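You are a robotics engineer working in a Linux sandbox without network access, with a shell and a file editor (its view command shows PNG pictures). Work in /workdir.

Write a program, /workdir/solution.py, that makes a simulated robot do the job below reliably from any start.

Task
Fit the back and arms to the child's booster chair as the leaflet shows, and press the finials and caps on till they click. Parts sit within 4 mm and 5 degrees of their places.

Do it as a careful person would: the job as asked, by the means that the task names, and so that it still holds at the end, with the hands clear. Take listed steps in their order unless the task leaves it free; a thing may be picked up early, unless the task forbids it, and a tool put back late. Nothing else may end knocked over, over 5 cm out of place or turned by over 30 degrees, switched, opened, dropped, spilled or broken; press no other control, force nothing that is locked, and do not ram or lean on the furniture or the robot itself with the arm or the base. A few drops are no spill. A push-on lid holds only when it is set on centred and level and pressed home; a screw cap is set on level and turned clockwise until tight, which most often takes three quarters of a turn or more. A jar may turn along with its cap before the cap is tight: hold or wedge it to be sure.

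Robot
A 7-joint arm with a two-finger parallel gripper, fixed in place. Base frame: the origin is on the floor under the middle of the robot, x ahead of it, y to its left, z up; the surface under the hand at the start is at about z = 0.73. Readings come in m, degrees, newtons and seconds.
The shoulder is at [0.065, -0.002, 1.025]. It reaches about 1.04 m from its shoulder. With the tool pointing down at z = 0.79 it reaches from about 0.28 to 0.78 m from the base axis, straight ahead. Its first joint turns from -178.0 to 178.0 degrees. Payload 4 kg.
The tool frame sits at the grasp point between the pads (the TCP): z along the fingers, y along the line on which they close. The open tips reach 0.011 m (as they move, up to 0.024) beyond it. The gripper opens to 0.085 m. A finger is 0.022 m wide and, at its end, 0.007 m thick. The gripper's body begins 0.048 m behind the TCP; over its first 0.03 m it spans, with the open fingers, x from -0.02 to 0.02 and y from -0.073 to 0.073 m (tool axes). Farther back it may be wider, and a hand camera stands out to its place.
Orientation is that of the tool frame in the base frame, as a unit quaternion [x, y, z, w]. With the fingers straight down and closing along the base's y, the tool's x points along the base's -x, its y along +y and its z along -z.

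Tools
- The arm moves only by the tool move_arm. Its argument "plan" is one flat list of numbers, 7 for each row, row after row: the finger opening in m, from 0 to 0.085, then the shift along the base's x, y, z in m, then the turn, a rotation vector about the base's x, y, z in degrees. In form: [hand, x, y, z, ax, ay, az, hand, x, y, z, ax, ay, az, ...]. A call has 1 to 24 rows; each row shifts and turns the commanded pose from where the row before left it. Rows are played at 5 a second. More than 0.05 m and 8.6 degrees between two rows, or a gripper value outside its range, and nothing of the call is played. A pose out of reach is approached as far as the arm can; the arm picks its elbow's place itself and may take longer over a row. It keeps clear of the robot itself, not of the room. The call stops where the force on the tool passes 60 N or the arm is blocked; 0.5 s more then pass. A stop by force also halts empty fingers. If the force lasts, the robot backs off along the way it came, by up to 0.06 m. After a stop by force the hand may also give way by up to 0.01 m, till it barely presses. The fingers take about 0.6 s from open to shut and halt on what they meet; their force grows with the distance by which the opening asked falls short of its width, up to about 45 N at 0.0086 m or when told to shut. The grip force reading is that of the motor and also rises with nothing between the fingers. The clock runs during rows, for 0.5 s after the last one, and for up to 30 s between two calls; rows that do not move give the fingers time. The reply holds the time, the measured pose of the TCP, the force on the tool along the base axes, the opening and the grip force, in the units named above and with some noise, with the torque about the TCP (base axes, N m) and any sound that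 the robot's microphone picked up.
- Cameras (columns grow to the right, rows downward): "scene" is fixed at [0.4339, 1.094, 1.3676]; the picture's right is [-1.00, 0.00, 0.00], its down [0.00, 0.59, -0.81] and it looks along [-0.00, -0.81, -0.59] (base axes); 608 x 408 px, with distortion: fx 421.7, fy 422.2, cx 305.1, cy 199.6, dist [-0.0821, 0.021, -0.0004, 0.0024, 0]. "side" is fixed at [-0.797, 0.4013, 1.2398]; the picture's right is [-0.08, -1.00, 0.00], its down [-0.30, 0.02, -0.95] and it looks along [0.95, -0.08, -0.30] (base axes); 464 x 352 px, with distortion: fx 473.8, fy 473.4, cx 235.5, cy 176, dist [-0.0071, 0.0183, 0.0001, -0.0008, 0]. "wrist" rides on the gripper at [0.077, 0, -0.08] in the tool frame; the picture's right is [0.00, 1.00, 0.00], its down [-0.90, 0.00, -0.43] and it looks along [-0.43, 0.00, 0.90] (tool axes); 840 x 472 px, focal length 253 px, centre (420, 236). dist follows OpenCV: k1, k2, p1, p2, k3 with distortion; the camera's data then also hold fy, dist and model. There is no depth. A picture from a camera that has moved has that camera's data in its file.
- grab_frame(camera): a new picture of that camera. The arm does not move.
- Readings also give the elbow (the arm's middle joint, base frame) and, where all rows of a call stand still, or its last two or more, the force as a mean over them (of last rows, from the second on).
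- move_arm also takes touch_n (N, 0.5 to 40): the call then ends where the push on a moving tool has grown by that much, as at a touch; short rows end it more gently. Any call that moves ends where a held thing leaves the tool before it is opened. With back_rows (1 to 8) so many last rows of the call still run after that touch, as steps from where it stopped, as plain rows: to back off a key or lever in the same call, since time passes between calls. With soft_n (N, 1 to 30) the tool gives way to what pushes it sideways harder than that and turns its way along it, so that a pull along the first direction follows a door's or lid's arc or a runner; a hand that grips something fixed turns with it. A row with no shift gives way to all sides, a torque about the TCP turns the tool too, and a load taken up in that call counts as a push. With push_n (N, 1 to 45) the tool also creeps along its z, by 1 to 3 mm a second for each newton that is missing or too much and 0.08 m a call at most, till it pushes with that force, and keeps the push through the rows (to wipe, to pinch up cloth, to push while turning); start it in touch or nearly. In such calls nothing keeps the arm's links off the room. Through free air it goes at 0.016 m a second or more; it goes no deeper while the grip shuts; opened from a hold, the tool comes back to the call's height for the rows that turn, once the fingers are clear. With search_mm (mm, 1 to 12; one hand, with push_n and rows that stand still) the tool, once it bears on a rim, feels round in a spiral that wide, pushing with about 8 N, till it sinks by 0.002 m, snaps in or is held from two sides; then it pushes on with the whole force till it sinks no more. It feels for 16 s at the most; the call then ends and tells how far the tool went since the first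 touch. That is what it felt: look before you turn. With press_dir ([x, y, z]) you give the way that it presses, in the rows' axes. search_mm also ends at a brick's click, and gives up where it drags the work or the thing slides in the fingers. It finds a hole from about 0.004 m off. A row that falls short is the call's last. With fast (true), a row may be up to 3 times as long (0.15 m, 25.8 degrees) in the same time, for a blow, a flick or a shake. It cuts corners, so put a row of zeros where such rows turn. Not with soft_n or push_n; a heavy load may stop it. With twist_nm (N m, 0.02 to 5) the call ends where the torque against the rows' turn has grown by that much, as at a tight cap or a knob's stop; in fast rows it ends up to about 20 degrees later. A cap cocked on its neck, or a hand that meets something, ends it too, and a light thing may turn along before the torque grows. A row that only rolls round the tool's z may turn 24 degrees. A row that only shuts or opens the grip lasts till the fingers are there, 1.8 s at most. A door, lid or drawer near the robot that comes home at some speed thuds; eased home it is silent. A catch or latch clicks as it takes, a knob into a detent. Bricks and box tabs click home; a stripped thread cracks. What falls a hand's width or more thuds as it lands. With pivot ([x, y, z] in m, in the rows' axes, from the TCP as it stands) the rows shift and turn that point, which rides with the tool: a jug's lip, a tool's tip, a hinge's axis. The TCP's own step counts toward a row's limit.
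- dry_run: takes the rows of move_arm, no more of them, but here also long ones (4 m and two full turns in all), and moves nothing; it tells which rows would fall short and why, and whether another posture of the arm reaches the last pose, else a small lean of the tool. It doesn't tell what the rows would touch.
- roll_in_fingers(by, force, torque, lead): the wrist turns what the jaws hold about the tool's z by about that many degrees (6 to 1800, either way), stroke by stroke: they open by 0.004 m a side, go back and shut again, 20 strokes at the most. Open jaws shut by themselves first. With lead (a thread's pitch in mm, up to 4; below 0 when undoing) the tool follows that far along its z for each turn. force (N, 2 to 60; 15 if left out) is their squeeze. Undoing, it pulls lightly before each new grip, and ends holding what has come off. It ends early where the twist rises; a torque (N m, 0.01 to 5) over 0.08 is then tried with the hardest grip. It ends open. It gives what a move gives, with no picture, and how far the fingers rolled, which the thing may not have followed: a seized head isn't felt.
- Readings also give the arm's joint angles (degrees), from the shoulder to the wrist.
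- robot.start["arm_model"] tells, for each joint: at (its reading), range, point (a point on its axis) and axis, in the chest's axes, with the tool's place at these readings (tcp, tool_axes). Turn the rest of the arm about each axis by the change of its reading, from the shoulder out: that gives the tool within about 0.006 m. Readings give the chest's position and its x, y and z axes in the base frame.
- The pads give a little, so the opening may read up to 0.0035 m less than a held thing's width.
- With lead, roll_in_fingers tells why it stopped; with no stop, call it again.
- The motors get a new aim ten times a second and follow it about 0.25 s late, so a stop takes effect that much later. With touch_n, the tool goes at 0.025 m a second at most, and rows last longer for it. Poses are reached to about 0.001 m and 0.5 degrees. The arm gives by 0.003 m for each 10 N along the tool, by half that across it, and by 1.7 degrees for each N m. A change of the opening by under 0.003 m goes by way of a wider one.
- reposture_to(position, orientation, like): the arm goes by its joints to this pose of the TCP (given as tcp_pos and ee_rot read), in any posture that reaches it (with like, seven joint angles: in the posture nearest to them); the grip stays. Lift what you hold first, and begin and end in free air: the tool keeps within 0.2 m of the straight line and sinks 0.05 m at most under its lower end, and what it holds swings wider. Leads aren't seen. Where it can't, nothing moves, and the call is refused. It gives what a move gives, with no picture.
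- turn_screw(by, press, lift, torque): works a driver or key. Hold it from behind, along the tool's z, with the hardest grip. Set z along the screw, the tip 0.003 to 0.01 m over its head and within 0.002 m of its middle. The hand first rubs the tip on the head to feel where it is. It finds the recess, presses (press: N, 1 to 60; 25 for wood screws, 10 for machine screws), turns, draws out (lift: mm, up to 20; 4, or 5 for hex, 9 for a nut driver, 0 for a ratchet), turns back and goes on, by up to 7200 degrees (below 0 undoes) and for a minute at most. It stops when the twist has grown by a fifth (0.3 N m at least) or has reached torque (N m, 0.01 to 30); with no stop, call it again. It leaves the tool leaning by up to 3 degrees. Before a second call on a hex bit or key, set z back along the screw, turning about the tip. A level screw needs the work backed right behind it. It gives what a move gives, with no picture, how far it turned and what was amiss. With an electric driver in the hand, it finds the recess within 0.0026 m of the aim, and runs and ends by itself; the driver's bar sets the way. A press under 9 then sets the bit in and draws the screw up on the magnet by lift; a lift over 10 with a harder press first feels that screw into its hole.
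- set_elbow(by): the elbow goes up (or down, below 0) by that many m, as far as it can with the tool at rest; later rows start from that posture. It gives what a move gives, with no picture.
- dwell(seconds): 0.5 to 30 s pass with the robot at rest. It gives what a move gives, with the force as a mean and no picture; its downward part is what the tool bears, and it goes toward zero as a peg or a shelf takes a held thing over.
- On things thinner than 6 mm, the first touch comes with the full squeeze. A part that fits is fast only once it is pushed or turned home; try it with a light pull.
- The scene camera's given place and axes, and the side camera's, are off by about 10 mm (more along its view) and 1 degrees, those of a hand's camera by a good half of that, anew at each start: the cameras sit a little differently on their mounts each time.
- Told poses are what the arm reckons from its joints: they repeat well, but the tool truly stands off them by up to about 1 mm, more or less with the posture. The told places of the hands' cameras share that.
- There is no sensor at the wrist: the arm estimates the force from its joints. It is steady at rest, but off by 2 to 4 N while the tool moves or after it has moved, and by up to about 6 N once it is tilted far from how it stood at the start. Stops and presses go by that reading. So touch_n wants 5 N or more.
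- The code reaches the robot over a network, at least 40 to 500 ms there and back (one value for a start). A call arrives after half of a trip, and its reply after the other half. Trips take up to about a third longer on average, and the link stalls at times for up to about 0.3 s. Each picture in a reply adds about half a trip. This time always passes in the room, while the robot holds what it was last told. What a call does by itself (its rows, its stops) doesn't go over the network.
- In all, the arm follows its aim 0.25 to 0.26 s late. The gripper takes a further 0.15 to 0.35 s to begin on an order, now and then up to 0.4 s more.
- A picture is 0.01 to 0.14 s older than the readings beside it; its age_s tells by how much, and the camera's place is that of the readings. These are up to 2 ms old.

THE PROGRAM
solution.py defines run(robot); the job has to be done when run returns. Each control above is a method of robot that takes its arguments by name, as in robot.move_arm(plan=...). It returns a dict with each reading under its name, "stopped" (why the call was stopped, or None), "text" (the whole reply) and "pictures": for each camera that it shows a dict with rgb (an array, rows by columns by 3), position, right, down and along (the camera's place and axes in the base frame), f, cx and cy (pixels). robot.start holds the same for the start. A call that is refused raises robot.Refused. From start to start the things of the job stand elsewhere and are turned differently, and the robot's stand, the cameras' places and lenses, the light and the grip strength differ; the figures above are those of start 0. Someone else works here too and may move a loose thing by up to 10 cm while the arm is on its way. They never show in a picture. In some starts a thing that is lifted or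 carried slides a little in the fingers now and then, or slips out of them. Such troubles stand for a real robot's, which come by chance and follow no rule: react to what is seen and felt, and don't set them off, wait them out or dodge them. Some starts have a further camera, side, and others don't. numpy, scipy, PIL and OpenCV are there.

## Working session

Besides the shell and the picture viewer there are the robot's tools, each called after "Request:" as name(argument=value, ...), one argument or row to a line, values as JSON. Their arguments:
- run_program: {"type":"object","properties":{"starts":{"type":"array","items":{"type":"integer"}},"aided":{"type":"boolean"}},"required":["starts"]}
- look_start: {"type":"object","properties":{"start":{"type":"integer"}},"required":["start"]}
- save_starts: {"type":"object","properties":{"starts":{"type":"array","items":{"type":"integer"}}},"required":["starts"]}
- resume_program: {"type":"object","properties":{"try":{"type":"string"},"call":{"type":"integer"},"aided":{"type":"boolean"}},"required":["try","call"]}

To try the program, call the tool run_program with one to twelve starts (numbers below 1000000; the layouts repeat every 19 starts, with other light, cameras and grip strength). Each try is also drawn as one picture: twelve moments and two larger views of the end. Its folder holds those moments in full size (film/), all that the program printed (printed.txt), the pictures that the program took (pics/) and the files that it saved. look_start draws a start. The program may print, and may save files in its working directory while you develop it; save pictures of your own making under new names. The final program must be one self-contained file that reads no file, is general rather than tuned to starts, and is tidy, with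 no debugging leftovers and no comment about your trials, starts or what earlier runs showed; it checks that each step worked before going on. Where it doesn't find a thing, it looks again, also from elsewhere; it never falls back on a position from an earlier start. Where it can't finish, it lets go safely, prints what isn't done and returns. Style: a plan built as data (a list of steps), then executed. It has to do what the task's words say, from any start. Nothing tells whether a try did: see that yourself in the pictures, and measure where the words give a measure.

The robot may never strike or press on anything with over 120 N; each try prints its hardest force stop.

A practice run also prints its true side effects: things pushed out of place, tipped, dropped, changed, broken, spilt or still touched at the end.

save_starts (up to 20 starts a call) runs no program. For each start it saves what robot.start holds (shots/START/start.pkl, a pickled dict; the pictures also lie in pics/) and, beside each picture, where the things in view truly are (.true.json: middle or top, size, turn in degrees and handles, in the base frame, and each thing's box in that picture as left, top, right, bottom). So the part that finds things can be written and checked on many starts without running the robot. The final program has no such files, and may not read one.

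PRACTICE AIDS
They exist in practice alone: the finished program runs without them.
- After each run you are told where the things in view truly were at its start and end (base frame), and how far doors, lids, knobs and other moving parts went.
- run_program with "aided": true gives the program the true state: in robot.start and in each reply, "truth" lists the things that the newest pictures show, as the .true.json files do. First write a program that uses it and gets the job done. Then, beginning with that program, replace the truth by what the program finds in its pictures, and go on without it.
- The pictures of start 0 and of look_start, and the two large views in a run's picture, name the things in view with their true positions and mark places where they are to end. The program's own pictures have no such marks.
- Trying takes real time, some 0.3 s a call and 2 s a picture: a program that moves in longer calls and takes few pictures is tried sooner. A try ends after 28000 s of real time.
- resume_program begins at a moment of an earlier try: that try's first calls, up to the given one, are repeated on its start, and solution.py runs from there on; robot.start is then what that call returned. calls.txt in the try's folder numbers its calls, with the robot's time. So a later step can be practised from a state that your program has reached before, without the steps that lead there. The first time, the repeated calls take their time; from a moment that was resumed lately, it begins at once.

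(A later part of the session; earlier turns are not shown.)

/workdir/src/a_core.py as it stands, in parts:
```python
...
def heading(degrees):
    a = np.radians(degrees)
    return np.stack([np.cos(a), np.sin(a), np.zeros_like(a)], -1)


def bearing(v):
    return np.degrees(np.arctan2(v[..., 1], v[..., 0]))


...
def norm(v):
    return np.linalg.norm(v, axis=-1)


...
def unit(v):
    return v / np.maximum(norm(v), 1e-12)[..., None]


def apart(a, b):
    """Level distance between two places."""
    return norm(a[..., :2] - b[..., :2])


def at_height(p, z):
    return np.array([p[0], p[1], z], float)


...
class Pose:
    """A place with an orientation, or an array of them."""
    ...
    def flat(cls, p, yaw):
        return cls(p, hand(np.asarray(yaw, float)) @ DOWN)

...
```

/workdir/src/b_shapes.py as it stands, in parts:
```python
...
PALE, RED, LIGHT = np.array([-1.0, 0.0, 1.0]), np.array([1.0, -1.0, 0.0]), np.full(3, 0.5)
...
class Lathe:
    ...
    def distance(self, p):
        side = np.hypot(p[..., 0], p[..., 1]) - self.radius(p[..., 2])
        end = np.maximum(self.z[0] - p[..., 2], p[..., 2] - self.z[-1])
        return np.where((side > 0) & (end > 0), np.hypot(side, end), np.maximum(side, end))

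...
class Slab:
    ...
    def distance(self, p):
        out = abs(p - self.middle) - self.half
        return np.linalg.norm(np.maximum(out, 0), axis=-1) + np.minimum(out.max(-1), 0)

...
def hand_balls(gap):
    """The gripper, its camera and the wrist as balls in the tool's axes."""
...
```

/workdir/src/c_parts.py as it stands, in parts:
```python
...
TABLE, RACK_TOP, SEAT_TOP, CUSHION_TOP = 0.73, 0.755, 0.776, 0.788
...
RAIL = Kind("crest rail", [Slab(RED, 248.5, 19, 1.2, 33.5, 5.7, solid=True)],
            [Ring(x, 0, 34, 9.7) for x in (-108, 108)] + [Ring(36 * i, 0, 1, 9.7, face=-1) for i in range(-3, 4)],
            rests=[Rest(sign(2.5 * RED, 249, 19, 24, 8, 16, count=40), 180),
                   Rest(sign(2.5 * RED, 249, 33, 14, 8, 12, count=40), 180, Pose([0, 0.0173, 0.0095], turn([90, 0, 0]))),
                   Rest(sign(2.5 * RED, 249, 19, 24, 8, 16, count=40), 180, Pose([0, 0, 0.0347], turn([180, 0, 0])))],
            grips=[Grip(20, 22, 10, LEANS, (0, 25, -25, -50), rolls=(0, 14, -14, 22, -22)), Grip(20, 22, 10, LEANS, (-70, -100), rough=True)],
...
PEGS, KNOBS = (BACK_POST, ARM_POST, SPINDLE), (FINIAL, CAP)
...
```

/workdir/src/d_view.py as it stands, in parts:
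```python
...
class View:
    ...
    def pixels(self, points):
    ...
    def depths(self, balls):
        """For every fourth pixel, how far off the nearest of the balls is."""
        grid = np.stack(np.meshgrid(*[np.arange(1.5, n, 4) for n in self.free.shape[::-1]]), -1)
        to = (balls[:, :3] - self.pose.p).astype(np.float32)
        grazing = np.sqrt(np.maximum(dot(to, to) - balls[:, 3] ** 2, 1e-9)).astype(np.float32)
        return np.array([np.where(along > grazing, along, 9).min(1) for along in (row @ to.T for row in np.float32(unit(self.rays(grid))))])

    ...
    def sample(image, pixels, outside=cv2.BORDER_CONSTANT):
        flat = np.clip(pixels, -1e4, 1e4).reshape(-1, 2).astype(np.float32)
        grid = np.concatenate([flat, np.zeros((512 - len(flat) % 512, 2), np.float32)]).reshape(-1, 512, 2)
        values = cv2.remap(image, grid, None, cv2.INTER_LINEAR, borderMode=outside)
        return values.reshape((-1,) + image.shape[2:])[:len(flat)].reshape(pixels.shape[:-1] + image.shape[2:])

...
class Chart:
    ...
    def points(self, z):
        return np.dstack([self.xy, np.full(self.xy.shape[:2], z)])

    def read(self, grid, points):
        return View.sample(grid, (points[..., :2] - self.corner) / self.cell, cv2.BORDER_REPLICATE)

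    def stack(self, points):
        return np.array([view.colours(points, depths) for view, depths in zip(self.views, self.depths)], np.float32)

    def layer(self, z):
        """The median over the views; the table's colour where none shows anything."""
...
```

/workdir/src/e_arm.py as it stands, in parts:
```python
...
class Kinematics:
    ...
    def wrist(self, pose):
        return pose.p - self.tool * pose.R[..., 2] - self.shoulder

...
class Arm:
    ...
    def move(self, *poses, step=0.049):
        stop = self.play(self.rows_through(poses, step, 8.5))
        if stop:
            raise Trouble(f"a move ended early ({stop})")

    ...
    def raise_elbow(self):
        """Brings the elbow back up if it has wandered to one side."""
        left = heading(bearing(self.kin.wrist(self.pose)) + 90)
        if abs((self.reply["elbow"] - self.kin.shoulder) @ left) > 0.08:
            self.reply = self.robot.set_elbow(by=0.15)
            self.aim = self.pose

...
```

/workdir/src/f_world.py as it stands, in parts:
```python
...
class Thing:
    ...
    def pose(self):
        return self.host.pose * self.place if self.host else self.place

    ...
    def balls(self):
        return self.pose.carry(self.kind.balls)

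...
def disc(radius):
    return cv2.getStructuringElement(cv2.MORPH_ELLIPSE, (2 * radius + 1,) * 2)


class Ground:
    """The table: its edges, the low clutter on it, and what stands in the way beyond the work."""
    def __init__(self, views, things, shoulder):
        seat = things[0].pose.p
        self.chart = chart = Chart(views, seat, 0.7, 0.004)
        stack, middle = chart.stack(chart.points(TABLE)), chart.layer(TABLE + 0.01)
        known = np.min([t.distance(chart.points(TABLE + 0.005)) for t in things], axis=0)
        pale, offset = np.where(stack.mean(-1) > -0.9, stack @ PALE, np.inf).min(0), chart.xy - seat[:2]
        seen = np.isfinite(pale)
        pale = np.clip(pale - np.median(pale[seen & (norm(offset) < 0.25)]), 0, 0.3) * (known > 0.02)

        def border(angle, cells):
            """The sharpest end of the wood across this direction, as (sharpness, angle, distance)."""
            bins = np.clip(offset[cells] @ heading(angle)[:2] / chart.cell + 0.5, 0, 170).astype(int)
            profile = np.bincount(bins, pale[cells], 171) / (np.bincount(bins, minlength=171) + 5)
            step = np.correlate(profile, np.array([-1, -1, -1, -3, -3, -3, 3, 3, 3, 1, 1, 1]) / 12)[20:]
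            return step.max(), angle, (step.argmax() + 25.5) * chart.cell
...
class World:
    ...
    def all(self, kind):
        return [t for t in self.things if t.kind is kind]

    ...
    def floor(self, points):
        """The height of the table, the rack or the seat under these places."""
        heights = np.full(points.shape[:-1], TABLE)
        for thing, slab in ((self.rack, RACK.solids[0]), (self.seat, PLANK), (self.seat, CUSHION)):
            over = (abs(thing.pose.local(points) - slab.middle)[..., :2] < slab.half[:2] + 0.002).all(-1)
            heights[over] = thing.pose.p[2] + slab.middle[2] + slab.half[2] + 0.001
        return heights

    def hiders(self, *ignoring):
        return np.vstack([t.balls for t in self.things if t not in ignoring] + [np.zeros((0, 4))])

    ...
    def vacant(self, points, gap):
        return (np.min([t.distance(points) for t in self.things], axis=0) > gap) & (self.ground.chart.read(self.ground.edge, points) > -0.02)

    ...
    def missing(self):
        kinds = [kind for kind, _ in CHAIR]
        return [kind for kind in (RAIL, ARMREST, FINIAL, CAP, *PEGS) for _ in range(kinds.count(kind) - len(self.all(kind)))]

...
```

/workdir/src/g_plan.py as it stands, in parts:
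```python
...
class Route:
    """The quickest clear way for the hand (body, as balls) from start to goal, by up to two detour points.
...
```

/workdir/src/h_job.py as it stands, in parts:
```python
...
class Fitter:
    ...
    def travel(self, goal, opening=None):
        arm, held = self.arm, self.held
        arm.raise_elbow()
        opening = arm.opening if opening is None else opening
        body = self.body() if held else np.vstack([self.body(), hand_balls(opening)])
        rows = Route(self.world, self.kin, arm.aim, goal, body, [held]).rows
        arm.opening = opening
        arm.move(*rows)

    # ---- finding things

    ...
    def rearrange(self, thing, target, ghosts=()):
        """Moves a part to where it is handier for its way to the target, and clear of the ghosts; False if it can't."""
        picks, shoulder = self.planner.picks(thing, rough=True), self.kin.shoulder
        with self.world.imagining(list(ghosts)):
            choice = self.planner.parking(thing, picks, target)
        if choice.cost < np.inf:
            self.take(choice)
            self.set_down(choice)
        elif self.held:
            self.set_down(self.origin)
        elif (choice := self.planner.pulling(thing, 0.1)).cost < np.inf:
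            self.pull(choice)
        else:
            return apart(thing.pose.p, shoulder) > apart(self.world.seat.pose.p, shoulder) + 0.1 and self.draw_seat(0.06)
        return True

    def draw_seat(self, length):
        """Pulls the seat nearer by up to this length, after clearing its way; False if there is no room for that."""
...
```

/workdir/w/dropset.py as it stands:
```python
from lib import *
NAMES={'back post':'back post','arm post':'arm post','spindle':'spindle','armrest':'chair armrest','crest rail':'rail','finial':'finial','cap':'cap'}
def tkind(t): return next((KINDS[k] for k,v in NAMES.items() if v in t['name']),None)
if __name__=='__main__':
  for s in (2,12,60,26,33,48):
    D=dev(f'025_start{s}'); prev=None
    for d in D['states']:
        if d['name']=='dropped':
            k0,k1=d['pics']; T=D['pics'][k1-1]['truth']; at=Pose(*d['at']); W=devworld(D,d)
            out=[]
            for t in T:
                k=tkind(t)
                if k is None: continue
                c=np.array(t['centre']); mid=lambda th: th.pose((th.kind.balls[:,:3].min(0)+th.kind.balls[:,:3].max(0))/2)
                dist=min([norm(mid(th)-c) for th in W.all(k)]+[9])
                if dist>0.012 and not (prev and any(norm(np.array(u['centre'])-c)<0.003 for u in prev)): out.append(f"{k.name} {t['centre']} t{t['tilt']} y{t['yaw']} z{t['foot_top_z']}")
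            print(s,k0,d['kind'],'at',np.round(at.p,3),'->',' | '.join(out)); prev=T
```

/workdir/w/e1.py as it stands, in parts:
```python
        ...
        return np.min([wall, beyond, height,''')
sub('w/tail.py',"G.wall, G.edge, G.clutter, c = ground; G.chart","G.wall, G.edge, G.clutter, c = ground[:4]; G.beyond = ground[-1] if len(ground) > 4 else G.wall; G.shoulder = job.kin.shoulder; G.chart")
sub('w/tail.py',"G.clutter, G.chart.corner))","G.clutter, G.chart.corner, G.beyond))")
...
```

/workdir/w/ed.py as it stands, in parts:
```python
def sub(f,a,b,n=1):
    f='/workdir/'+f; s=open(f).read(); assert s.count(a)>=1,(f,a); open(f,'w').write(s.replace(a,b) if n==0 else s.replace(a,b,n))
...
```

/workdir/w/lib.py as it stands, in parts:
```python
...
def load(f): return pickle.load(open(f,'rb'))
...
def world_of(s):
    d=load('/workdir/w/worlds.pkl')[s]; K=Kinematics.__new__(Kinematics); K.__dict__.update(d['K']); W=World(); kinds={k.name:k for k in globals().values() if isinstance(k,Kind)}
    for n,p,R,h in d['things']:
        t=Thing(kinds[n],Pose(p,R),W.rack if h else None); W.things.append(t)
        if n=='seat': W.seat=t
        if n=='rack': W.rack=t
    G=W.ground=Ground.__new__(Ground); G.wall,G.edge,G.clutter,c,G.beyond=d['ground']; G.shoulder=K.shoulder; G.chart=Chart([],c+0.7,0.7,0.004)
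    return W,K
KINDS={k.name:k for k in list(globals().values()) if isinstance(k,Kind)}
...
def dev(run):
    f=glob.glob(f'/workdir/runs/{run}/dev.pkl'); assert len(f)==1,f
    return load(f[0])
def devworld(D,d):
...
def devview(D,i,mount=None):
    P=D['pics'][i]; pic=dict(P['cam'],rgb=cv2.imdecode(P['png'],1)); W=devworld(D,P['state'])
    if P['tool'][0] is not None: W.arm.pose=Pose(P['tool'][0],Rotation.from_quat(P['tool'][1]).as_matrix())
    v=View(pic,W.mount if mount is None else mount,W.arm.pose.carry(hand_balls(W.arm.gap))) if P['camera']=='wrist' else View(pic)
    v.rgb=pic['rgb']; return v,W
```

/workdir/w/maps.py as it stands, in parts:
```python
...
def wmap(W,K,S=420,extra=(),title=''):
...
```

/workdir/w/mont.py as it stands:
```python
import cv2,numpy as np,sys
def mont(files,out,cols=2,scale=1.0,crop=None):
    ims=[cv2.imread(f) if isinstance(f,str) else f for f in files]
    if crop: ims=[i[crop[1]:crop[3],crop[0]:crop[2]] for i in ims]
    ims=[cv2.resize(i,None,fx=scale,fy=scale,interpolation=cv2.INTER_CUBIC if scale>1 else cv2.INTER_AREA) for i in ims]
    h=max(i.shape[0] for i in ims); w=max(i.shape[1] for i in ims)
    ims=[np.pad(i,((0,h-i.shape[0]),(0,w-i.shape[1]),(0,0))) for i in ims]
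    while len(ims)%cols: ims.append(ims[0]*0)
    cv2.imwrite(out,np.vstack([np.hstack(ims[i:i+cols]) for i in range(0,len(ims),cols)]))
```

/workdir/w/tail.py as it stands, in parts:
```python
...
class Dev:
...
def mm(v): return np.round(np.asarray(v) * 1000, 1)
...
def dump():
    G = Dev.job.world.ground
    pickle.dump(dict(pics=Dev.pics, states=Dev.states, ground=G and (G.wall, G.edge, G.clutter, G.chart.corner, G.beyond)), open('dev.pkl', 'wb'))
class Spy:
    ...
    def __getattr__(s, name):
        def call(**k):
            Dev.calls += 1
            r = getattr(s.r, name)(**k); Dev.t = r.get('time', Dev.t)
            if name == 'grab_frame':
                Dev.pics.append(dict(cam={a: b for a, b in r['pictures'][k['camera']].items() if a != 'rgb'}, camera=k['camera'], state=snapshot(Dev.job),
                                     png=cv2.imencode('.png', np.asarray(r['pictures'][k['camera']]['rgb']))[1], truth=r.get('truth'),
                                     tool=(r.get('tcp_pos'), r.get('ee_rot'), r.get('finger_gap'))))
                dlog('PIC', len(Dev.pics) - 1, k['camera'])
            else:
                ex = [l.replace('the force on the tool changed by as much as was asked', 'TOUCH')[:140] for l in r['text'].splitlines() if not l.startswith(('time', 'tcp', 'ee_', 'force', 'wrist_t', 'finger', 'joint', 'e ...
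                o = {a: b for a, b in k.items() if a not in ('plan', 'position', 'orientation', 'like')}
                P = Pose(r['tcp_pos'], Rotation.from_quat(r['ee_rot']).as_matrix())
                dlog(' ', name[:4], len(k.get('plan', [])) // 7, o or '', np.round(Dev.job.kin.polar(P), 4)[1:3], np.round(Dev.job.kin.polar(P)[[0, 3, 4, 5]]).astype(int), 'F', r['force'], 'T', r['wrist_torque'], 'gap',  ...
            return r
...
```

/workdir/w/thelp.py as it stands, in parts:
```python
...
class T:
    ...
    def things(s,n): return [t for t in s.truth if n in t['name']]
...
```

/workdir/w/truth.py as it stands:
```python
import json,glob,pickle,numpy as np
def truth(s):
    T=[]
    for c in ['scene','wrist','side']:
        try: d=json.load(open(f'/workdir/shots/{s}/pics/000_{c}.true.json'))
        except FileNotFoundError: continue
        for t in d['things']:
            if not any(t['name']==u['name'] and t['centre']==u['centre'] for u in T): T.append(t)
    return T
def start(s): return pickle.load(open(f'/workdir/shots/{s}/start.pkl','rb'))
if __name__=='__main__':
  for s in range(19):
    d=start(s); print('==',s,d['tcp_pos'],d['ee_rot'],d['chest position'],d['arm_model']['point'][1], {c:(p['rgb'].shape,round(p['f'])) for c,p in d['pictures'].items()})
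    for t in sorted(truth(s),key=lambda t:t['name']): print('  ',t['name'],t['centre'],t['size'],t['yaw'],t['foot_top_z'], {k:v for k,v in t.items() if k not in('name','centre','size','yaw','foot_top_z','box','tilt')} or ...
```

```bash
cd /workdir/w; cat plan_t.py; for s in 133 134 137 143 147; do echo "--- $s"; grep -E "== (take|pull|rearr|lay|draw|fit.*(armrest|crest|finial|cap))" ../runs/031_start$s/dev.txt | grep -v -E "spindle|post" | sed -E 's/\(state [0-9]+\) //; s/ +/ /g; s/ None//; s/^\[ ?[0-9]+ +[0-9.]+\] == //' | tr '\n' ';'; echo; done
```

```text
from lib import *
class Sim(Fitter):
    def __init__(s,W,K):
        s.world,s.kin,s.planner=W,K,Planner(W,K); s.log=[]; s.costs=[]; s.arm=FakeArm()
    def take(s,c):
        if c.cost>9 or c.thing.kind is RAIL: s.log.append(f'{c.thing.kind.name[:6]} {c.cost:.0f} {np.round(s.kin.polar(c.thing.pose*c.grasp)[[3,4,5]]).astype(int)}')
    def set_down(s,c):
        c.thing.put(c.target,c.host)
        if c.host is not s.world.seat: s.log.append('park '+c.thing.kind.name[:3])
    def verify(s,t): t.fitted=True
    def pull(s,c):
        s.log.append(f'pull {c.thing.kind.name} {norm(c.target.p-c.thing.pose.p)*1000:.0f}'); c.thing.put(c.target)
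if __name__=='__main__':
  for n in [int(a) for a in sys.argv[1:]] or range(19):
    W,K=world_of(n); S=Sim(W,K); t=time.time()
    try:
        S.draw_seat_near(); S.lay_out()
        for k,p in CHAIR:
            if W.spare(k): S.fit(k,p)
    except Trouble as e: S.log.append('!!'+str(e))
    print(n,f'{time.time()-t:.0f}s','; '.join(S.log),flush=True)
--- 133
draw_seat_near (state 1);rearrange cap ;take cost 1.5 cap 0;pull cost 0.0 seat None;lay_out (state 8);rearrange crest rail ;pull cost 0.0 seat None;rearrange crest rail ;rearrange finial ;take cost 1.9 finial 0;lay_out (state 18);rearrange crest rail ;rearrange finial ;take cost 0.3 finial 0;pull cost 0.8 seat None;rearrange crest rail ;pull cost 10.5 seat None;rearrange crest rail ;fit armrest ;take cost 1.0 armrest 0;fit armrest ;take cost 1.0 armrest 0;fit crest rail ;take cost 11.7 crest rail 0;fit finial ;take cost 1.4 finial 0;fit finial ;take cost 1.4 finial 0;fit cap ;take cost 1.5 cap 0;fit cap ;take cost 1.5 cap 0;
--- 134
draw_seat_near (state 1);lay_out (state 2);fit armrest ;rearrange armrest ;take cost 26.9 armrest 0;fit armrest ;rearrange armrest ;take cost 24.6 armrest 0;take cost 24.9 armrest 2;fit armrest ;take cost 1.8 armrest 0;fit crest rail ;take cost 1.8 crest rail 0;fit finial ;take cost 2.6 finial 0;fit finial ;take cost 1.4 finial 0;fit cap ;take cost 1.8 cap 0;fit cap ;take cost 2.1 cap 0;
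--- 137
draw_seat_near (state 1);lay_out (state 2);rearrange armrest ;rearrange finial ;take cost 1.4 finial 0;rearrange cap ;take cost 2.0 cap 0;rearrange cap ;take cost 1.7 cap 0;pull cost 0.0 seat None;fit armrest ;take cost 1.2 armrest 0;fit armrest ;take cost 2.3 armrest 0;fit crest rail ;take cost 2.3 crest rail 0;fit finial ;take cost 1.4 finial 0;fit finial ;take cost 2.6 finial 0;fit cap ;take cost 1.5 cap 0;fit cap ;take cost 1.5 cap 0;
--- 143
draw_seat_near (state 3);lay_out (state 4);rearrange crest rail ;rearrange finial ;take cost 2.2 finial 0;rearrange crest rail ;fit armrest ;take cost 2.0 armrest 0;fit armrest ;rearrange armrest ;take cost 6.0 armrest 3;take cost 1.0 armrest 0;fit crest rail ;take cost 9.8 crest rail 0;fit finial ;take cost 1.6 finial 0;fit finial ;take cost 2.3 finial 0;fit cap ;take cost 1.5 cap 0;fit cap ;take cost 1.5 cap 0;
--- 147
draw_seat_near (state 1);lay_out (state 2);rearrange armrest ;pull cost 15.6 armrest None;fit armrest ;take cost 2.4 armrest 0;fit armrest ;rearrange armrest ;take cost 6.2 armrest 0;take cost 1.1 armrest 0;
```

```bash
cd /workdir/w; sed -n '/^\[ 79.*fit/,/^\[ 86.*!!/p' ../runs/031_start134/dev.txt | cut -c1-200; sed -n '/^\[ 5[89].*take/,/^\[ 65.*!!/p' ../runs/031_start133/dev.txt | cut -c1-200; python3 - <<'E'
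from maps import *
ims=[wmap(*world_of(s),title=str(s)) for s in (0,1,6,14)]
cv2.imwrite('a.png',np.hstack(ims))
W,K=world_of(0); print([t.kind.name for t in W.things])
E
```

```text
[ 79 171.5]     fit chair  sup 0.89 n 475 [ 0.   0.4  0.4  0.1 -0.  -0.1] lean 0.1
[ 79 171.5]     fit chair  sup 0.89 n 475 [ 0.  -0.   0.4  0.1 -0.   0. ] lean 0.1
[ 79 171.5] == fit (state 31) armrest 
[ 79 171.5] == rearrange (state 32) armrest 
[ 79 171.5] == take (state 33) cost 26.9 armrest 0 None
[ 80 179.9]   move 11  [0.629  0.8206] [83 40  0  0] F [-0.6, 0.5, -0.1] T [-0.1, -0.03, 0.08] gap 44.8
[ 81 179.9] PIC 26 wrist
[ 82 181.7]   move 1  [0.6286 0.8175] [83 40  0  0] F [0.0, 0.5, 0.6] T [-0.12, -0.01, 0.08] gap 44.8
[ 83 185.1]   move 13 {'touch_n': 9.0} [0.6294 0.7549] [83 40  0  0] F [-0.4, 0.1, -0.1] T [0.06, 0.07, 0.06] gap 44.8
[ 84 187.1]   move 1  [0.6297 0.7557] [83 40  0  0] F [-0.4, 0.1, -0.4] T [0.04, 0.06, 0.01] gap 30.0
[ 85 188.6]   move 3  [0.6295 0.7956] [83 40  0  0] F [0.1, 0.7, -0.7] T [-0.15, 0.05, -0.06] gap 10.6
[ 86 189.7]   move 11 {'touch_n': 8.0} [0.6296 0.7951] [83 40  0  0] F [-0.4, 0.7, -0.2] T [-0.15, -0.07, -0.11] gap 0.0 stopped in row 1: the held thing left the tool; the commanded pose is now the m
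[ 86 189.7] !!  take the part slipped out of the fingers
['seat', 'rack', 'back post', 'back post', 'arm post', 'arm post', 'spindle', 'spindle', 'spindle', 'spindle', 'spindle', 'crest rail', 'armrest', 'armrest', 'finial', 'finial', 'cap', 'cap']
```

View /workdir/w/a.png

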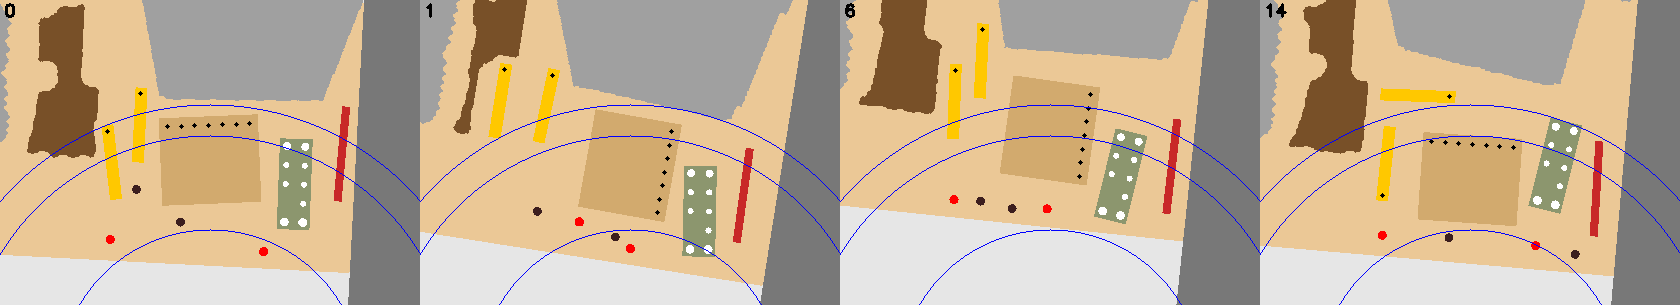

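```bash
cd /workdir/w; cat ed.py; cat > e2.py <<'E'
from ed import *
sub(F,"""        pale, offset = np.where(stack.mean(-1) > -0.9, stack @ PALE, np.inf).min(0), chart.xy - seat[:2]
""","""        plain = (stack.mean(-1) > -0.9) & (stack @ RED < 0.3)
        pale, offset = np.where(plain, stack @ PALE, np.inf).min(0), chart.xy - seat[:2]
""")
sub(H,"""        arm, held = self.arm, self.held
        arm.raise_elbow()
        opening = arm.opening if opening is None else opening
        body = self.body() if held else np.vstack([self.body(), hand_balls(opening)])
        rows = Route(self.world, self.kin, arm.aim, goal, body, [held]).rows
        arm.opening = opening
        arm.move(*rows)
""","""        arm, held = self.arm, self.held
        opening = arm.opening if opening is None else opening
        body = self.body() if held else np.vstack([self.body(), hand_balls(opening)])
        rows = Route(self.world, self.kin, arm.aim, goal, body, [held]).rows
        arm.opening = opening
        for stretch in np.array_split(rows, 1 + len(rows) // 14):
            arm.raise_elbow()
            arm.move(*stretch)
""")
sub(H,"""            return apart(thing.pose.p, shoulder) > apart(self.world.seat.pose.p, shoulder) + 0.1 and self.draw_seat(0.06)
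""","""            return not picks and apart(thing.pose.p, shoulder) > apart(self.world.seat.pose.p, shoulder) + 0.1 and self.draw_seat(0.06)
""")
sub('tail.py',"""'gap', mm(r['finger_gap']), *ex)""","""'gap', mm(r['finger_gap']), 'elb', int(1000 * (np.array(r['elbow']) - Dev.job.kin.shoulder) @ heading(bearing(Dev.job.kin.wrist(P)) + 90)), *ex)""")
E
python3 e2.py; cat > mkworlds.py <<'E'
from lib import *
out={}; import collections; res=collections.defaultdict(list)
for d in sorted(glob.glob('/workdir/runs/0[23]*_*'))[::-1]:
    if not os.path.exists(d+'/dev.pkl') or int(d.split('/')[-1][:3])<25: continue
    D=load(d+'/dev.pkl')
    if not D['ground'] or not D['states'] or D['states'][0]['name']!='survey': continue
    st=next((s for s in D['states'] if s['things'] and s['step']>0),None)
    if not st: continue
    s=int(d.split('start')[1]); W=devworld(D,st)
    if W.missing(): continue
    vs=[devview(D,i,W.mount)[0] for i in range(6)]
    G=W.ground=Ground(vs,W.things,W.kin.shoulder); r=W.all(RAIL)
    ends=r[0].pose([[-.11,0,0],[.11,0,0]]); ends=ends[np.argsort(apart(ends,W.kin.shoulder))]
    res[s%19].append(f"{s} {np.round(G.chart.read(G.wall,ends)*1000).astype(int)}")
    out.setdefault(s%19,dict(K=W.kin.__dict__,ground=(G.wall,G.edge,G.clutter,G.chart.corner,G.beyond),things=[(t.kind.name,t.pose.p,t.pose.R,t.host is not None) for t in W.things]))
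for k in sorted(res): print(k,' | '.join(res[k]))
pickle.dump(out,open('worlds.pkl','wb'))
E
time python3 mkworlds.py
```

```text
def sub(f,a,b,n=1):
    f='/workdir/'+f; s=open(f).read(); assert s.count(a)>=1,(f,a); open(f,'w').write(s.replace(a,b) if n==0 else s.replace(a,b,n))
def cut(f,a,b,new):
    f='/workdir/'+f; s=open(f).read(); i=s.index(a); j=s.index(b,i) if b else len(s); open(f,'w').write(s[:i]+new+s[j:])
A,B,C,D,E,F,G,H=['src/'+n+'.py' for n in 'a_core b_shapes c_parts d_view e_arm f_world g_plan h_job'.split()]
0 133 [43 34] | 114 [42 34] | 0 [43 34]
1 134 [86 91] | 115 [86 91] | 1 [84 92]
2 135 [ 53 109] | 116 [ 53 109] | 2 [ 54 109] | 2 [ 54 109] | 2 [ 54 109]
3 3 [ 60 108] | 60 [ 60 107]
4 137 [100  79] | 118 [100  79] | 4 [100  76] | 42 [99 79]
5 5 [100  66] | 100 [100  66]
6 139 [48 45] | 6 [47 45] | 101 [47 44]
7 121 [66 43] | 7 [69 43] | 102 [66 43] | 26 [69 42]
8 141 [106  63] | 8 [105  62] | 103 [106  63]
9 123 [54 37] | 9 [54 37] | 9 [53 37]
10 143 [58 64] | 124 [58 64] | 10 [54 61] | 105 [58 65] | 48 [54 61]
11 11 [402 196] | 106 [403 197]
12 12 [98 76] | 12 [98 76]
13 146 [30 58] | 127 [30 58] | 13 [30 59] | 108 [30 58]
14 147 [63 69] | 128 [63 69] | 14 [64 70] | 109 [64 70] | 33 [64 70]
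15 148 [56 61] | 129 [55 60] | 110 [56 60]
16 111 [83 69]
17 150 [65 73] | 131 [65 74] | 112 [62 70]
18 151 [71 63] | 132 [71 63] | 113 [73 60]Traceback (most recent call last):
  File "/workdir/w/e2.py", line 25, in <module>
    sub('tail.py',"""'gap', mm(r['finger_gap']), *ex)""","""'gap', mm(r['finger_gap']), 'elb', int(1000 * (np.array(r['elbow']) - Dev.job.kin.shoulder) @ heading(bearing(Dev.job.kin.wrist(P)) + 90)), *ex)""")
    ~~~^^^^^^^^^^^^^^^^^^^^^^^^^^^^^^^^^^^^^^^^^^^^^^^^^^^^^^^^^^^^^^^^^^^^^^^^^^^^^^^^^^^^^^^^^^^^^^^^^^^^^^^^^^^^^^^^^^^^^^^^^^^^^^^^^^^^^^^^^^^^^^^^^^^^^^^^^^^^^^^^^^^^^^^^^^^^^^^^^^^^^^^^^^^^^^^^^^^^^^^^^
  File "/workdir/w/ed.py", line 2, in sub
    f='/workdir/'+f; s=open(f).read(); assert s.count(a)>=1,(f,a); open(f,'w').write(s.replace(a,b) if n==0 else s.replace(a,b,n))
                       ~~~~^^^
FileNotFoundError: [Errno 2] No such file or directory: '/workdir/tail.py'

real	0m44.857s
user	0m41.568s
sys	0m3.445s
```

```bash
cd /workdir/w; python3 - <<'E'
from ed import *
sub('w/tail.py',"""'gap', mm(r['finger_gap']), *ex)""","""'gap', mm(r['finger_gap']), 'elb', int(1000 * (np.array(r['elbow']) - Dev.job.kin.shoulder) @ heading(bearing(Dev.job.kin.wrist(P)) + 90)), *ex)""")
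E
cat > wq.py <<'E'
from lib import *
ims=[]
for run in sys.argv[1:]:
    D=dev(run); st=next(s for s in D['states'] if s['things'] and s['step']>0); W=devworld(D,st)
    vs=[devview(D,i,W.mount)[0] for i in range(6)]
    G=Ground(vs,W.things,W.kin.shoulder); chart=G.chart; stack=chart.stack(chart.points(TABLE))
    plain = (stack.mean(-1) > -0.9) & (stack @ RED < 0.3)
    pale=np.where(plain, stack @ PALE, np.inf).min(0)
    a=np.repeat(np.uint8(np.clip(np.where(np.isfinite(pale),pale,-1)*300+80,0,255))[...,None],3,2); a[abs(G.wall)<0.002]=(0,255,0); a[abs(G.edge)<0.002]=(0,0,255)
    b=np.uint8((np.exp(np.minimum(chart.layer(TABLE),.35))*1.15-.15)*np.array([170,125,85])).clip(0,255)[...,::-1]
    ims.append(np.vstack([a[::-1],b[::-1]]))
cv2.imwrite('a.png',np.hstack(ims))
E
python3 wq.py 029_start11 031_start139 031_start146 031_start133
```

```text
(no output)
```

View /workdir/w/a.png

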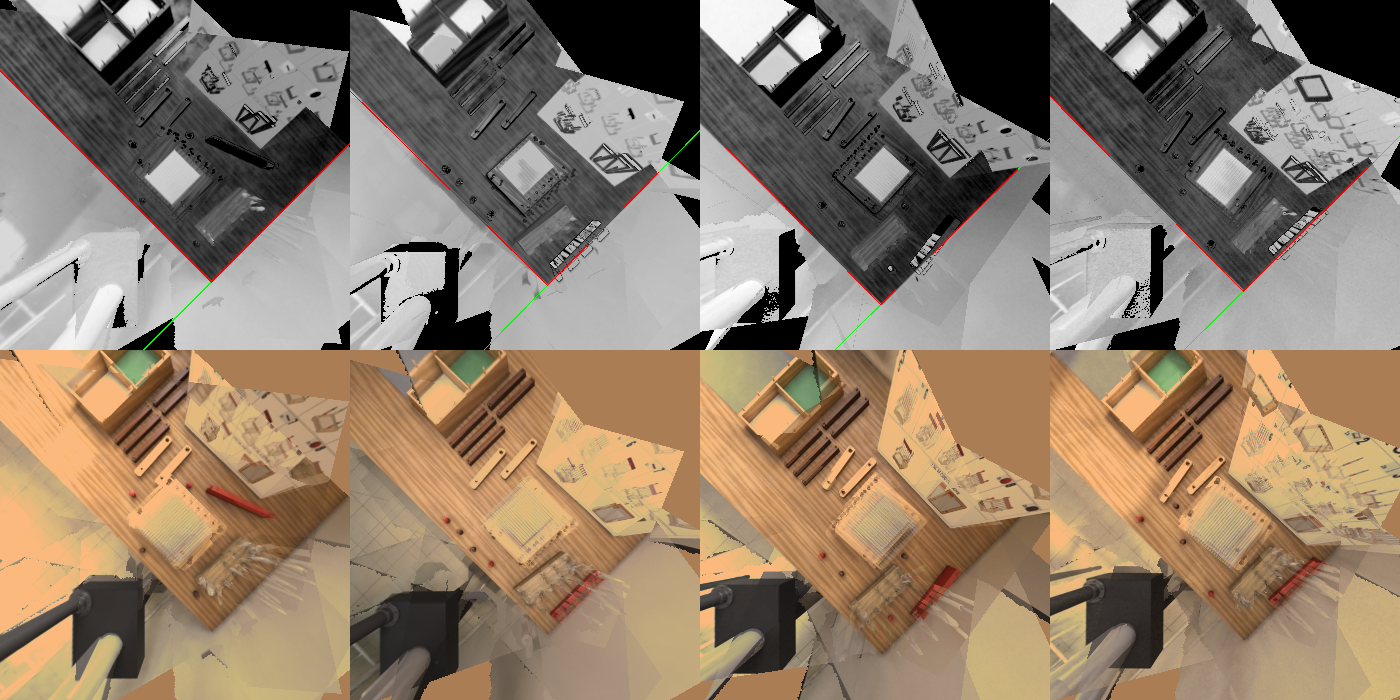

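```bash
cd /workdir/w; (python3 plan_t.py > a.txt 2>&1 &) ; cat > fallset.py <<'E'
from lib import *
from dropset import tkind
def mid(th): return th.pose((th.kind.balls[:,:3].min(0)+th.kind.balls[:,:3].max(0))/2)
def cases(runs):
    for f in sorted(g for r in runs for g in glob.glob(f'/workdir/runs/{r}_*')):
        D=load(f+'/dev.pkl'); S=D['states']; L=open(f+'/dev.txt').read().splitlines(); name=f.split('/')[-1]
        for i,d in enumerate(S):
            if d['name']=='recover' and i+1<len(S) and S[i+1]['name']=='search':
                k=next(j for j,l in enumerate(L) if f'== recover (state {i})' in l)
                if not any('slipped' in l or 'forced drop' in l for l in L[k-3:k]): continue
                held=[t for t in d['things'] if t[3]=='arm']
                if not held: continue
                kind=KINDS[held[0][0]]; at=(Pose(*d['tool'])*Pose(held[0][1],held[0][2]))(kind.middle)
                pics=[j for j,p in enumerate(D['pics']) if p['state']['call']>S[i+1]['call']][:5]
                if len(pics)<5 or not D['pics'][pics[-1]]['truth']: continue
                W=devworld(D,d); W.things.remove(W.held); T=[t for j in pics for t in D['pics'][j]['truth'] if tkind(t) is kind]
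                T=[t for t in T if min([norm(mid(th)-t['centre']) for th in W.all(kind)]+[9])>0.012]
                yield name,i,kind,at,pics,(T[-1] if T else None),D,d
if __name__=='__main__':
    for name,i,kind,at,pics,t,D,d in cases(sys.argv[1:]): print(name,i,kind.name,np.round(at,3),pics[0],t and (t['centre'],t['tilt'],t['yaw']))
E
python3 fallset.py 026 028 029 030 031
```

```text
028_start0 16 back post [0.443 0.453 0.978] 20 ([0.439, 0.424, 0.896], 0, 29.0)
028_start1 63 spindle [0.427 0.367 0.886] 61 ([0.429, 0.372, 0.846], 2, -12.0)
028_start1 71 spindle [0.518 0.281 0.867] 72 ([0.518, 0.281, 0.826], 0, -39.0)
028_start1 91 crest rail [0.541 0.293 0.897] 94 ([0.558, 0.262, 0.74], 90, 57.0)
028_start2 14 back post [0.482 0.468 0.899] 13 ([0.481, 0.47, 0.864], 0, -33.0)
028_start2 37 armrest [0.259 0.655 0.932] 36 ([0.263, 0.703, 0.736], 0, -41.0)
028_start2 85 spindle [0.512 0.478 0.953] 89 ([0.443, 0.388, 0.737], 92, 153.0)
028_start3 16 back post [0.561 0.42  0.907] 15 ([0.615, 0.601, 0.742], 90, -121.0)
028_start4 21 back post [0.431 0.482 0.9  ] 16 ([0.427, 0.521, 0.742], 90, -155.0)
028_start4 41 arm post [0.249 0.403 0.858] 40 ([0.164, 0.483, 0.742], 90, -137.0)
028_start8 5 back post [0.592 0.396 0.884] 7 ([0.589, 0.395, 0.844], 0, -26.0)
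028_start8 24 arm post [0.452 0.253 0.836] 28 ([0.449, 0.252, 0.795], 0, -49.0)
028_start8 37 arm post [0.411 0.326 0.858] 45 ([0.252, -0.146, 0.012], 90, -43.0)
029_start10 6 finial [0.249 0.653 0.771] 7 ([0.275, 0.707, 0.741], 90, -111.0)
029_start10 80 spindle [0.492 0.499 0.891] 113 ([0.445, 0.629, 0.737], 92, -13.0)
029_start10 96 spindle [0.414 0.571 0.888] 135 ([0.409, 0.588, 0.859], 11, 36.0)
029_start11 41 armrest [0.39  0.396 0.995] 37 ([0.396, 0.39, 0.901], 21, -37.0)
029_start13 69 spindle [0.432 0.344 0.906] 78 ([0.341, 0.461, 0.737], 92, -22.0)
029_start14 44 armrest [0.452 0.549 0.935] 45 ([0.5, 0.595, 0.736], 0, -104.0)
029_start5 36 arm post [0.464 0.422 0.88 ] 34 ([0.512, 0.387, 0.767], 93, -175.0)
029_start6 5 finial [0.236 0.553 0.77 ] 7 ([0.231, 0.553, 0.741], 0, -33.0)
029_start6 33 arm post [0.43  0.554 0.856] 36 ([0.627, 0.622, 0.741], 90, -150.0)
029_start7 37 arm post [ 0.556 -0.006  0.858] 31 ([0.557, -0.055, 0.768], 55, -111.0)
029_start7 65 spindle [0.709 0.098 0.888] 82 ([0.836, 0.08, 0.737], 92, 135.0)
029_start7 87 spindle [0.651 0.137 0.89 ] 108 ([0.81, 0.132, 0.737], 92, -12.0)
029_start9 27 arm post [0.454 0.281 0.858] 22 ([0.555, 0.329, 0.779], 74, 14.0)
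030_start129 53 armrest [0.446 0.53  1.013] 102 ([0.525, 0.659, 0.845], 10, 172.0)
031_start134 34 armrest [0.143 0.62  0.775] 27 ([0.142, 0.619, 0.736], 0, 37.0)
031_start147 62 spindle [0.416 0.463 0.911] 60 ([0.407, 0.464, 0.836], 61, 50.0)
```

```bash
cd /workdir/w; cat > vol.py <<'E'
from fallset import *
def ridges(view,tint,width):
    image=cv2.morphologyEx(np.float32(np.log(view.colour+0.15)@tint),cv2.MORPH_OPEN,disc(2))
    return np.tanh(cv2.morphologyEx(image,cv2.MORPH_TOPHAT,disc(width)))
def volume(W,kind,views,middle,half,tint,cell=0.005):
    steps=np.arange(-half,half,cell); zs=np.arange(0.005,0.2,cell)
    grid=np.stack(np.meshgrid(steps,steps,zs,indexing='ij'),-1).astype(np.float32)+np.float32(at_height(middle,TABLE))
    ok=(W.ground.chart.read(W.ground.edge,grid[:,:,0])>-0.04)
    P=grid[ok].reshape(-1,3); tot=np.zeros(len(P)); cnt=np.zeros(len(P))
    parts=W.hiders(W.seat,W.rack)+[0,0,0,0.001]
    for v in views:
        free=v.free*cv2.resize(np.float32(v.depths(parts)>1),v.free.shape[::-1])
        im=np.where(free>0.9,ridges(v,tint,14),np.nan).astype(np.float32)
        px=v.pixels(P); s=v.sample(np.dstack([np.nan_to_num(im),np.float32(free>0.9)]),px)
        tot+=s[:,0]; cnt+=s[:,1]
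    V=np.zeros(grid.shape[:3]); V[ok]=(tot/(cnt+0.7)).reshape(-1,len(zs))
    hi=V>0.25; V[hi]*=W.vacant(grid[hi],0.002)&(W.ground.distance(grid[hi])>0)&(grid[hi][:,2]>W.floor(grid[hi]))
    return grid,V
def lines(grid,V,length,cell=0.005,most=4):
    rng=np.random.default_rng(0); flat=grid.reshape(-1,3); top=np.argsort(-V.ravel())[:1500]; n=int(length/cell)
    a,b=(flat[rng.choice(top,150000)] for _ in 'ab'); d=norm(a-b); keep=(d>0.3*length)&(d<length); a,b=a[keep][:20000],b[keep][:20000]
    way=unit(b-a); P=(a+b)[:,None]/2+way[:,None]*(np.arange(-n,n+1)*cell)[:,None]
    I=np.clip(np.round((P-flat[0])/cell).astype(int),-1,V.shape); S=np.pad(V,(0,1))[I[...,0],I[...,1],I[...,2]]
    C=np.cumsum(S,1); win=(C[:,n:]-C[:,:-n])/n; sc=win.max(1); mids=P[np.arange(len(P)),win.argmax(1)+n//2+1]
    out=[]
    for i in np.argsort(-sc):
        if all(norm(np.cross(mids[i]-m,w))>0.015 or abs(w@way[i])<0.9 or norm(mids[i]-m)>length for _,m,w in out): out.append((sc[i],mids[i],way[i]))
        if len(out)==most: break
    return out
if __name__=='__main__':
  for name,i,kind,at,pics,t,D,d in cases(sys.argv[1:]):
    if kind in KNOBS or not t: continue
    W=devworld(D,d); W.things.remove(W.held); views=[devview(D,j)[0] for j in pics]; t0=time.time()
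    tint=(1.2*PALE+2*LIGHT)*0.8 if kind in PEGS else 2*RED if kind is RAIL else 2*LIGHT
    grid,V=volume(W,kind,views,W.seat.pose.p,0.45,tint); length=norm(np.ptp(kind.balls[:,:3],axis=0))
    out=lines(grid,V,length)
    print(name,kind.name,'tilt',t['tilt'],f'{time.time()-t0:.0f}s',' | '.join(f"{s:.2f} e{norm(np.cross(m-t['centre'],w))*1000:.0f}/{abs((m-t['centre'])@w)*1000:.0f} l{np.degrees(np.arccos(abs(w[2]))):.0f}" for s,m,w in out),flush=True)
E
python3 vol.py 028 029 030 031; cat a.txt | cut -c1-250
```

```text
028_start0 back post tilt 0 1s 0.82 e396/109 l90 | 0.82 e315/174 l77 | 0.81 e378/116 l86 | 0.80 e306/217 l80
028_start1 spindle tilt 2 1s 0.84 e459/176 l90 | 0.84 e420/222 l86 | 0.82 e319/363 l76 | 0.82 e329/326 l75
028_start1 spindle tilt 0 1s 0.84 e571/190 l90 | 0.83 e563/160 l90 | 0.82 e488/273 l75 | 0.82 e395/420 l69
028_start1 crest rail tilt 90 2s 0.62 e12/12 l87 | 0.60 e20/4 l81 | 0.58 e20/10 l79 | 0.57 e5/10 l90
028_start2 back post tilt 0 4s 0.80 e479/40 l90 | 0.79 e459/44 l90 | 0.78 e388/215 l75 | 0.77 e223/344 l57
028_start2 armrest tilt 0 4s 0.82 e150/27 l90 | 0.81 e137/11 l87 | 0.80 e10/12 l90 | 0.80 e113/19 l82
028_start2 spindle tilt 92 1s 0.80 e499/127 l90 | 0.80 e485/106 l88 | 0.78 e449/133 l86 | 0.78 e446/116 l85
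028_start3 back post tilt 90 3s 0.83 e301/82 l90 | 0.83 e305/114 l88 | 0.83 e289/15 l73 | 0.83 e249/105 l59
028_start4 back post tilt 90 3s 0.85 e3/8 l87 | 0.81 e19/6 l82 | 0.80 e247/71 l76 | 0.80 e288/5 l90
028_start4 arm post tilt 90 1s 0.82 e248/219 l58 | 0.82 e174/267 l64 | 0.81 e76/278 l86 | 0.81 e108/256 l87
028_start8 back post tilt 0 1s 0.84 e556/41 l90 | 0.83 e537/49 l90 | 0.81 e465/233 l76 | 0.81 e476/214 l77
028_start8 arm post tilt 0 1s 0.83 e320/501 l57 | 0.83 e552/290 l90 | 0.82 e537/234 l90 | 0.82 e277/518 l66
028_start8 arm post tilt 90 3s 0.84 e1147/467 l62 | 0.83 e985/742 l86 | 0.82 e1128/472 l62 | 0.82 e1013/681 l90
029_start10 spindle tilt 92 1s 0.84 e282/20 l90 | 0.83 e265/48 l84 | 0.82 e262/42 l88 | 0.81 e232/84 l72
029_start10 spindle tilt 11 1s 0.84 e302/36 l90 | 0.83 e287/7 l85 | 0.82 e222/152 l73 | 0.81 e257/15 l90
029_start11 armrest tilt 21 1s 0.82 e486/131 l90 | 0.81 e463/153 l88 | 0.79 e405/226 l79 | 0.79 e337/312 l70
029_start13 spindle tilt 92 3s 0.80 e213/204 l90 | 0.79 e209/213 l87 | 0.78 e148/242 l74 | 0.77 e152/237 l71
029_start14 armrest tilt 0 4s 0.83 e297/62 l90 | 0.81 e281/27 l88 | 0.80 e261/62 l77 | 0.80 e272/90 l85
029_start5 arm post tilt 93 3s 0.87 e57/14 l86 | 0.84 e57/38 l47 | 0.84 e3/13 l73 | 0.84 e546/124 l90
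029_start6 arm post tilt 90 1s 0.84 e78/295 l90 | 0.82 e414/125 l90 | 0.82 e388/149 l86 | 0.82 e84/286 l90
029_start7 arm post tilt 55 4s 0.82 e453/366 l83 | 0.82 e8/1 l44 | 0.81 e537/131 l80 | 0.81 e319/451 l69
029_start7 spindle tilt 92 1s 0.82 e381/46 l90 | 0.81 e366/42 l88 | 0.79 e340/28 l86 | 0.79 e3/6 l87
029_start7 spindle tilt 92 1s 0.81 e3/0 l90 | 0.81 e319/49 l88 | 0.80 e326/77 l90 | 0.80 e310/14 l90
029_start9 arm post tilt 74 1s 0.84 e288/418 l60 | 0.83 e479/243 l83 | 0.83 e1/8 l67 | 0.83 e303/398 l56
030_start129 armrest tilt 10 1s 0.83 e328/33 l90 | 0.82 e314/40 l85 | 0.80 e279/21 l81 | 0.80 e279/95 l72
031_start134 armrest tilt 0 4s 0.85 e55/176 l90 | 0.85 e61/170 l90 | 0.84 e95/165 l77 | 0.84 e62/176 l82
031_start147 spindle tilt 61 4s 0.82 e331/124 l90 | 0.81 e296/164 l84 | 0.79 e302/124 l90 | 0.79 e223/227 l73
0 13s park cap; pull seat 30; pull seat 65; park fin; pull seat 65; crest  12 [26 10 22]
1 8s armres 27 [40  0  0]; park arm; armres 26 [86 20  0]; crest  2 [25 10  0]
2 6s crest  3 [31 10  0]
3 9s park fin; park fin; pull seat 50; crest  3 [40 10  0]
4 16s park fin; park cap; park cap; pull seat 65; crest  2 [19 10  0]
5 16s park fin; park fin; park cap; pull seat 165; crest  2 [ 5 10  0]
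6 15s park fin; park cap; pull seat 115; pull seat 15; crest  11 [23 10 22]
```

```bash
cd /workdir/w; cat > vf.py <<'E'
from vol import *
ims=[]
for run,j in (('031_start147',60),('031_start147',64),('029_start9',23),('029_start7',32),('029_start5',35),('029_start10',136)):
    D=dev(run); v,W=devview(D,j); L=np.log((v.colour+0.15)/1.15).astype(np.float32)
    r=ridges(v,(1.2*PALE+2*LIGHT)*0.8,14); n=np.clip((L@PALE-0.15)/0.2,0,1)
    c=v.pixels(W.seat.pose.p).astype(int); x=np.clip(c[0]-200,0,400); y=np.clip(c[1]-140,0,192); sl=np.s_[y:y+280,x:x+440]
    g=lambda a:np.repeat(np.uint8(255*a)[...,None],3,2)[sl]
    ims.append(np.hstack([v.rgb[sl][...,::-1],g(r),g(r*n)]))
cv2.imwrite('a.png',np.vstack(ims))
E
python3 vf.py
```

```text
(no output)
```

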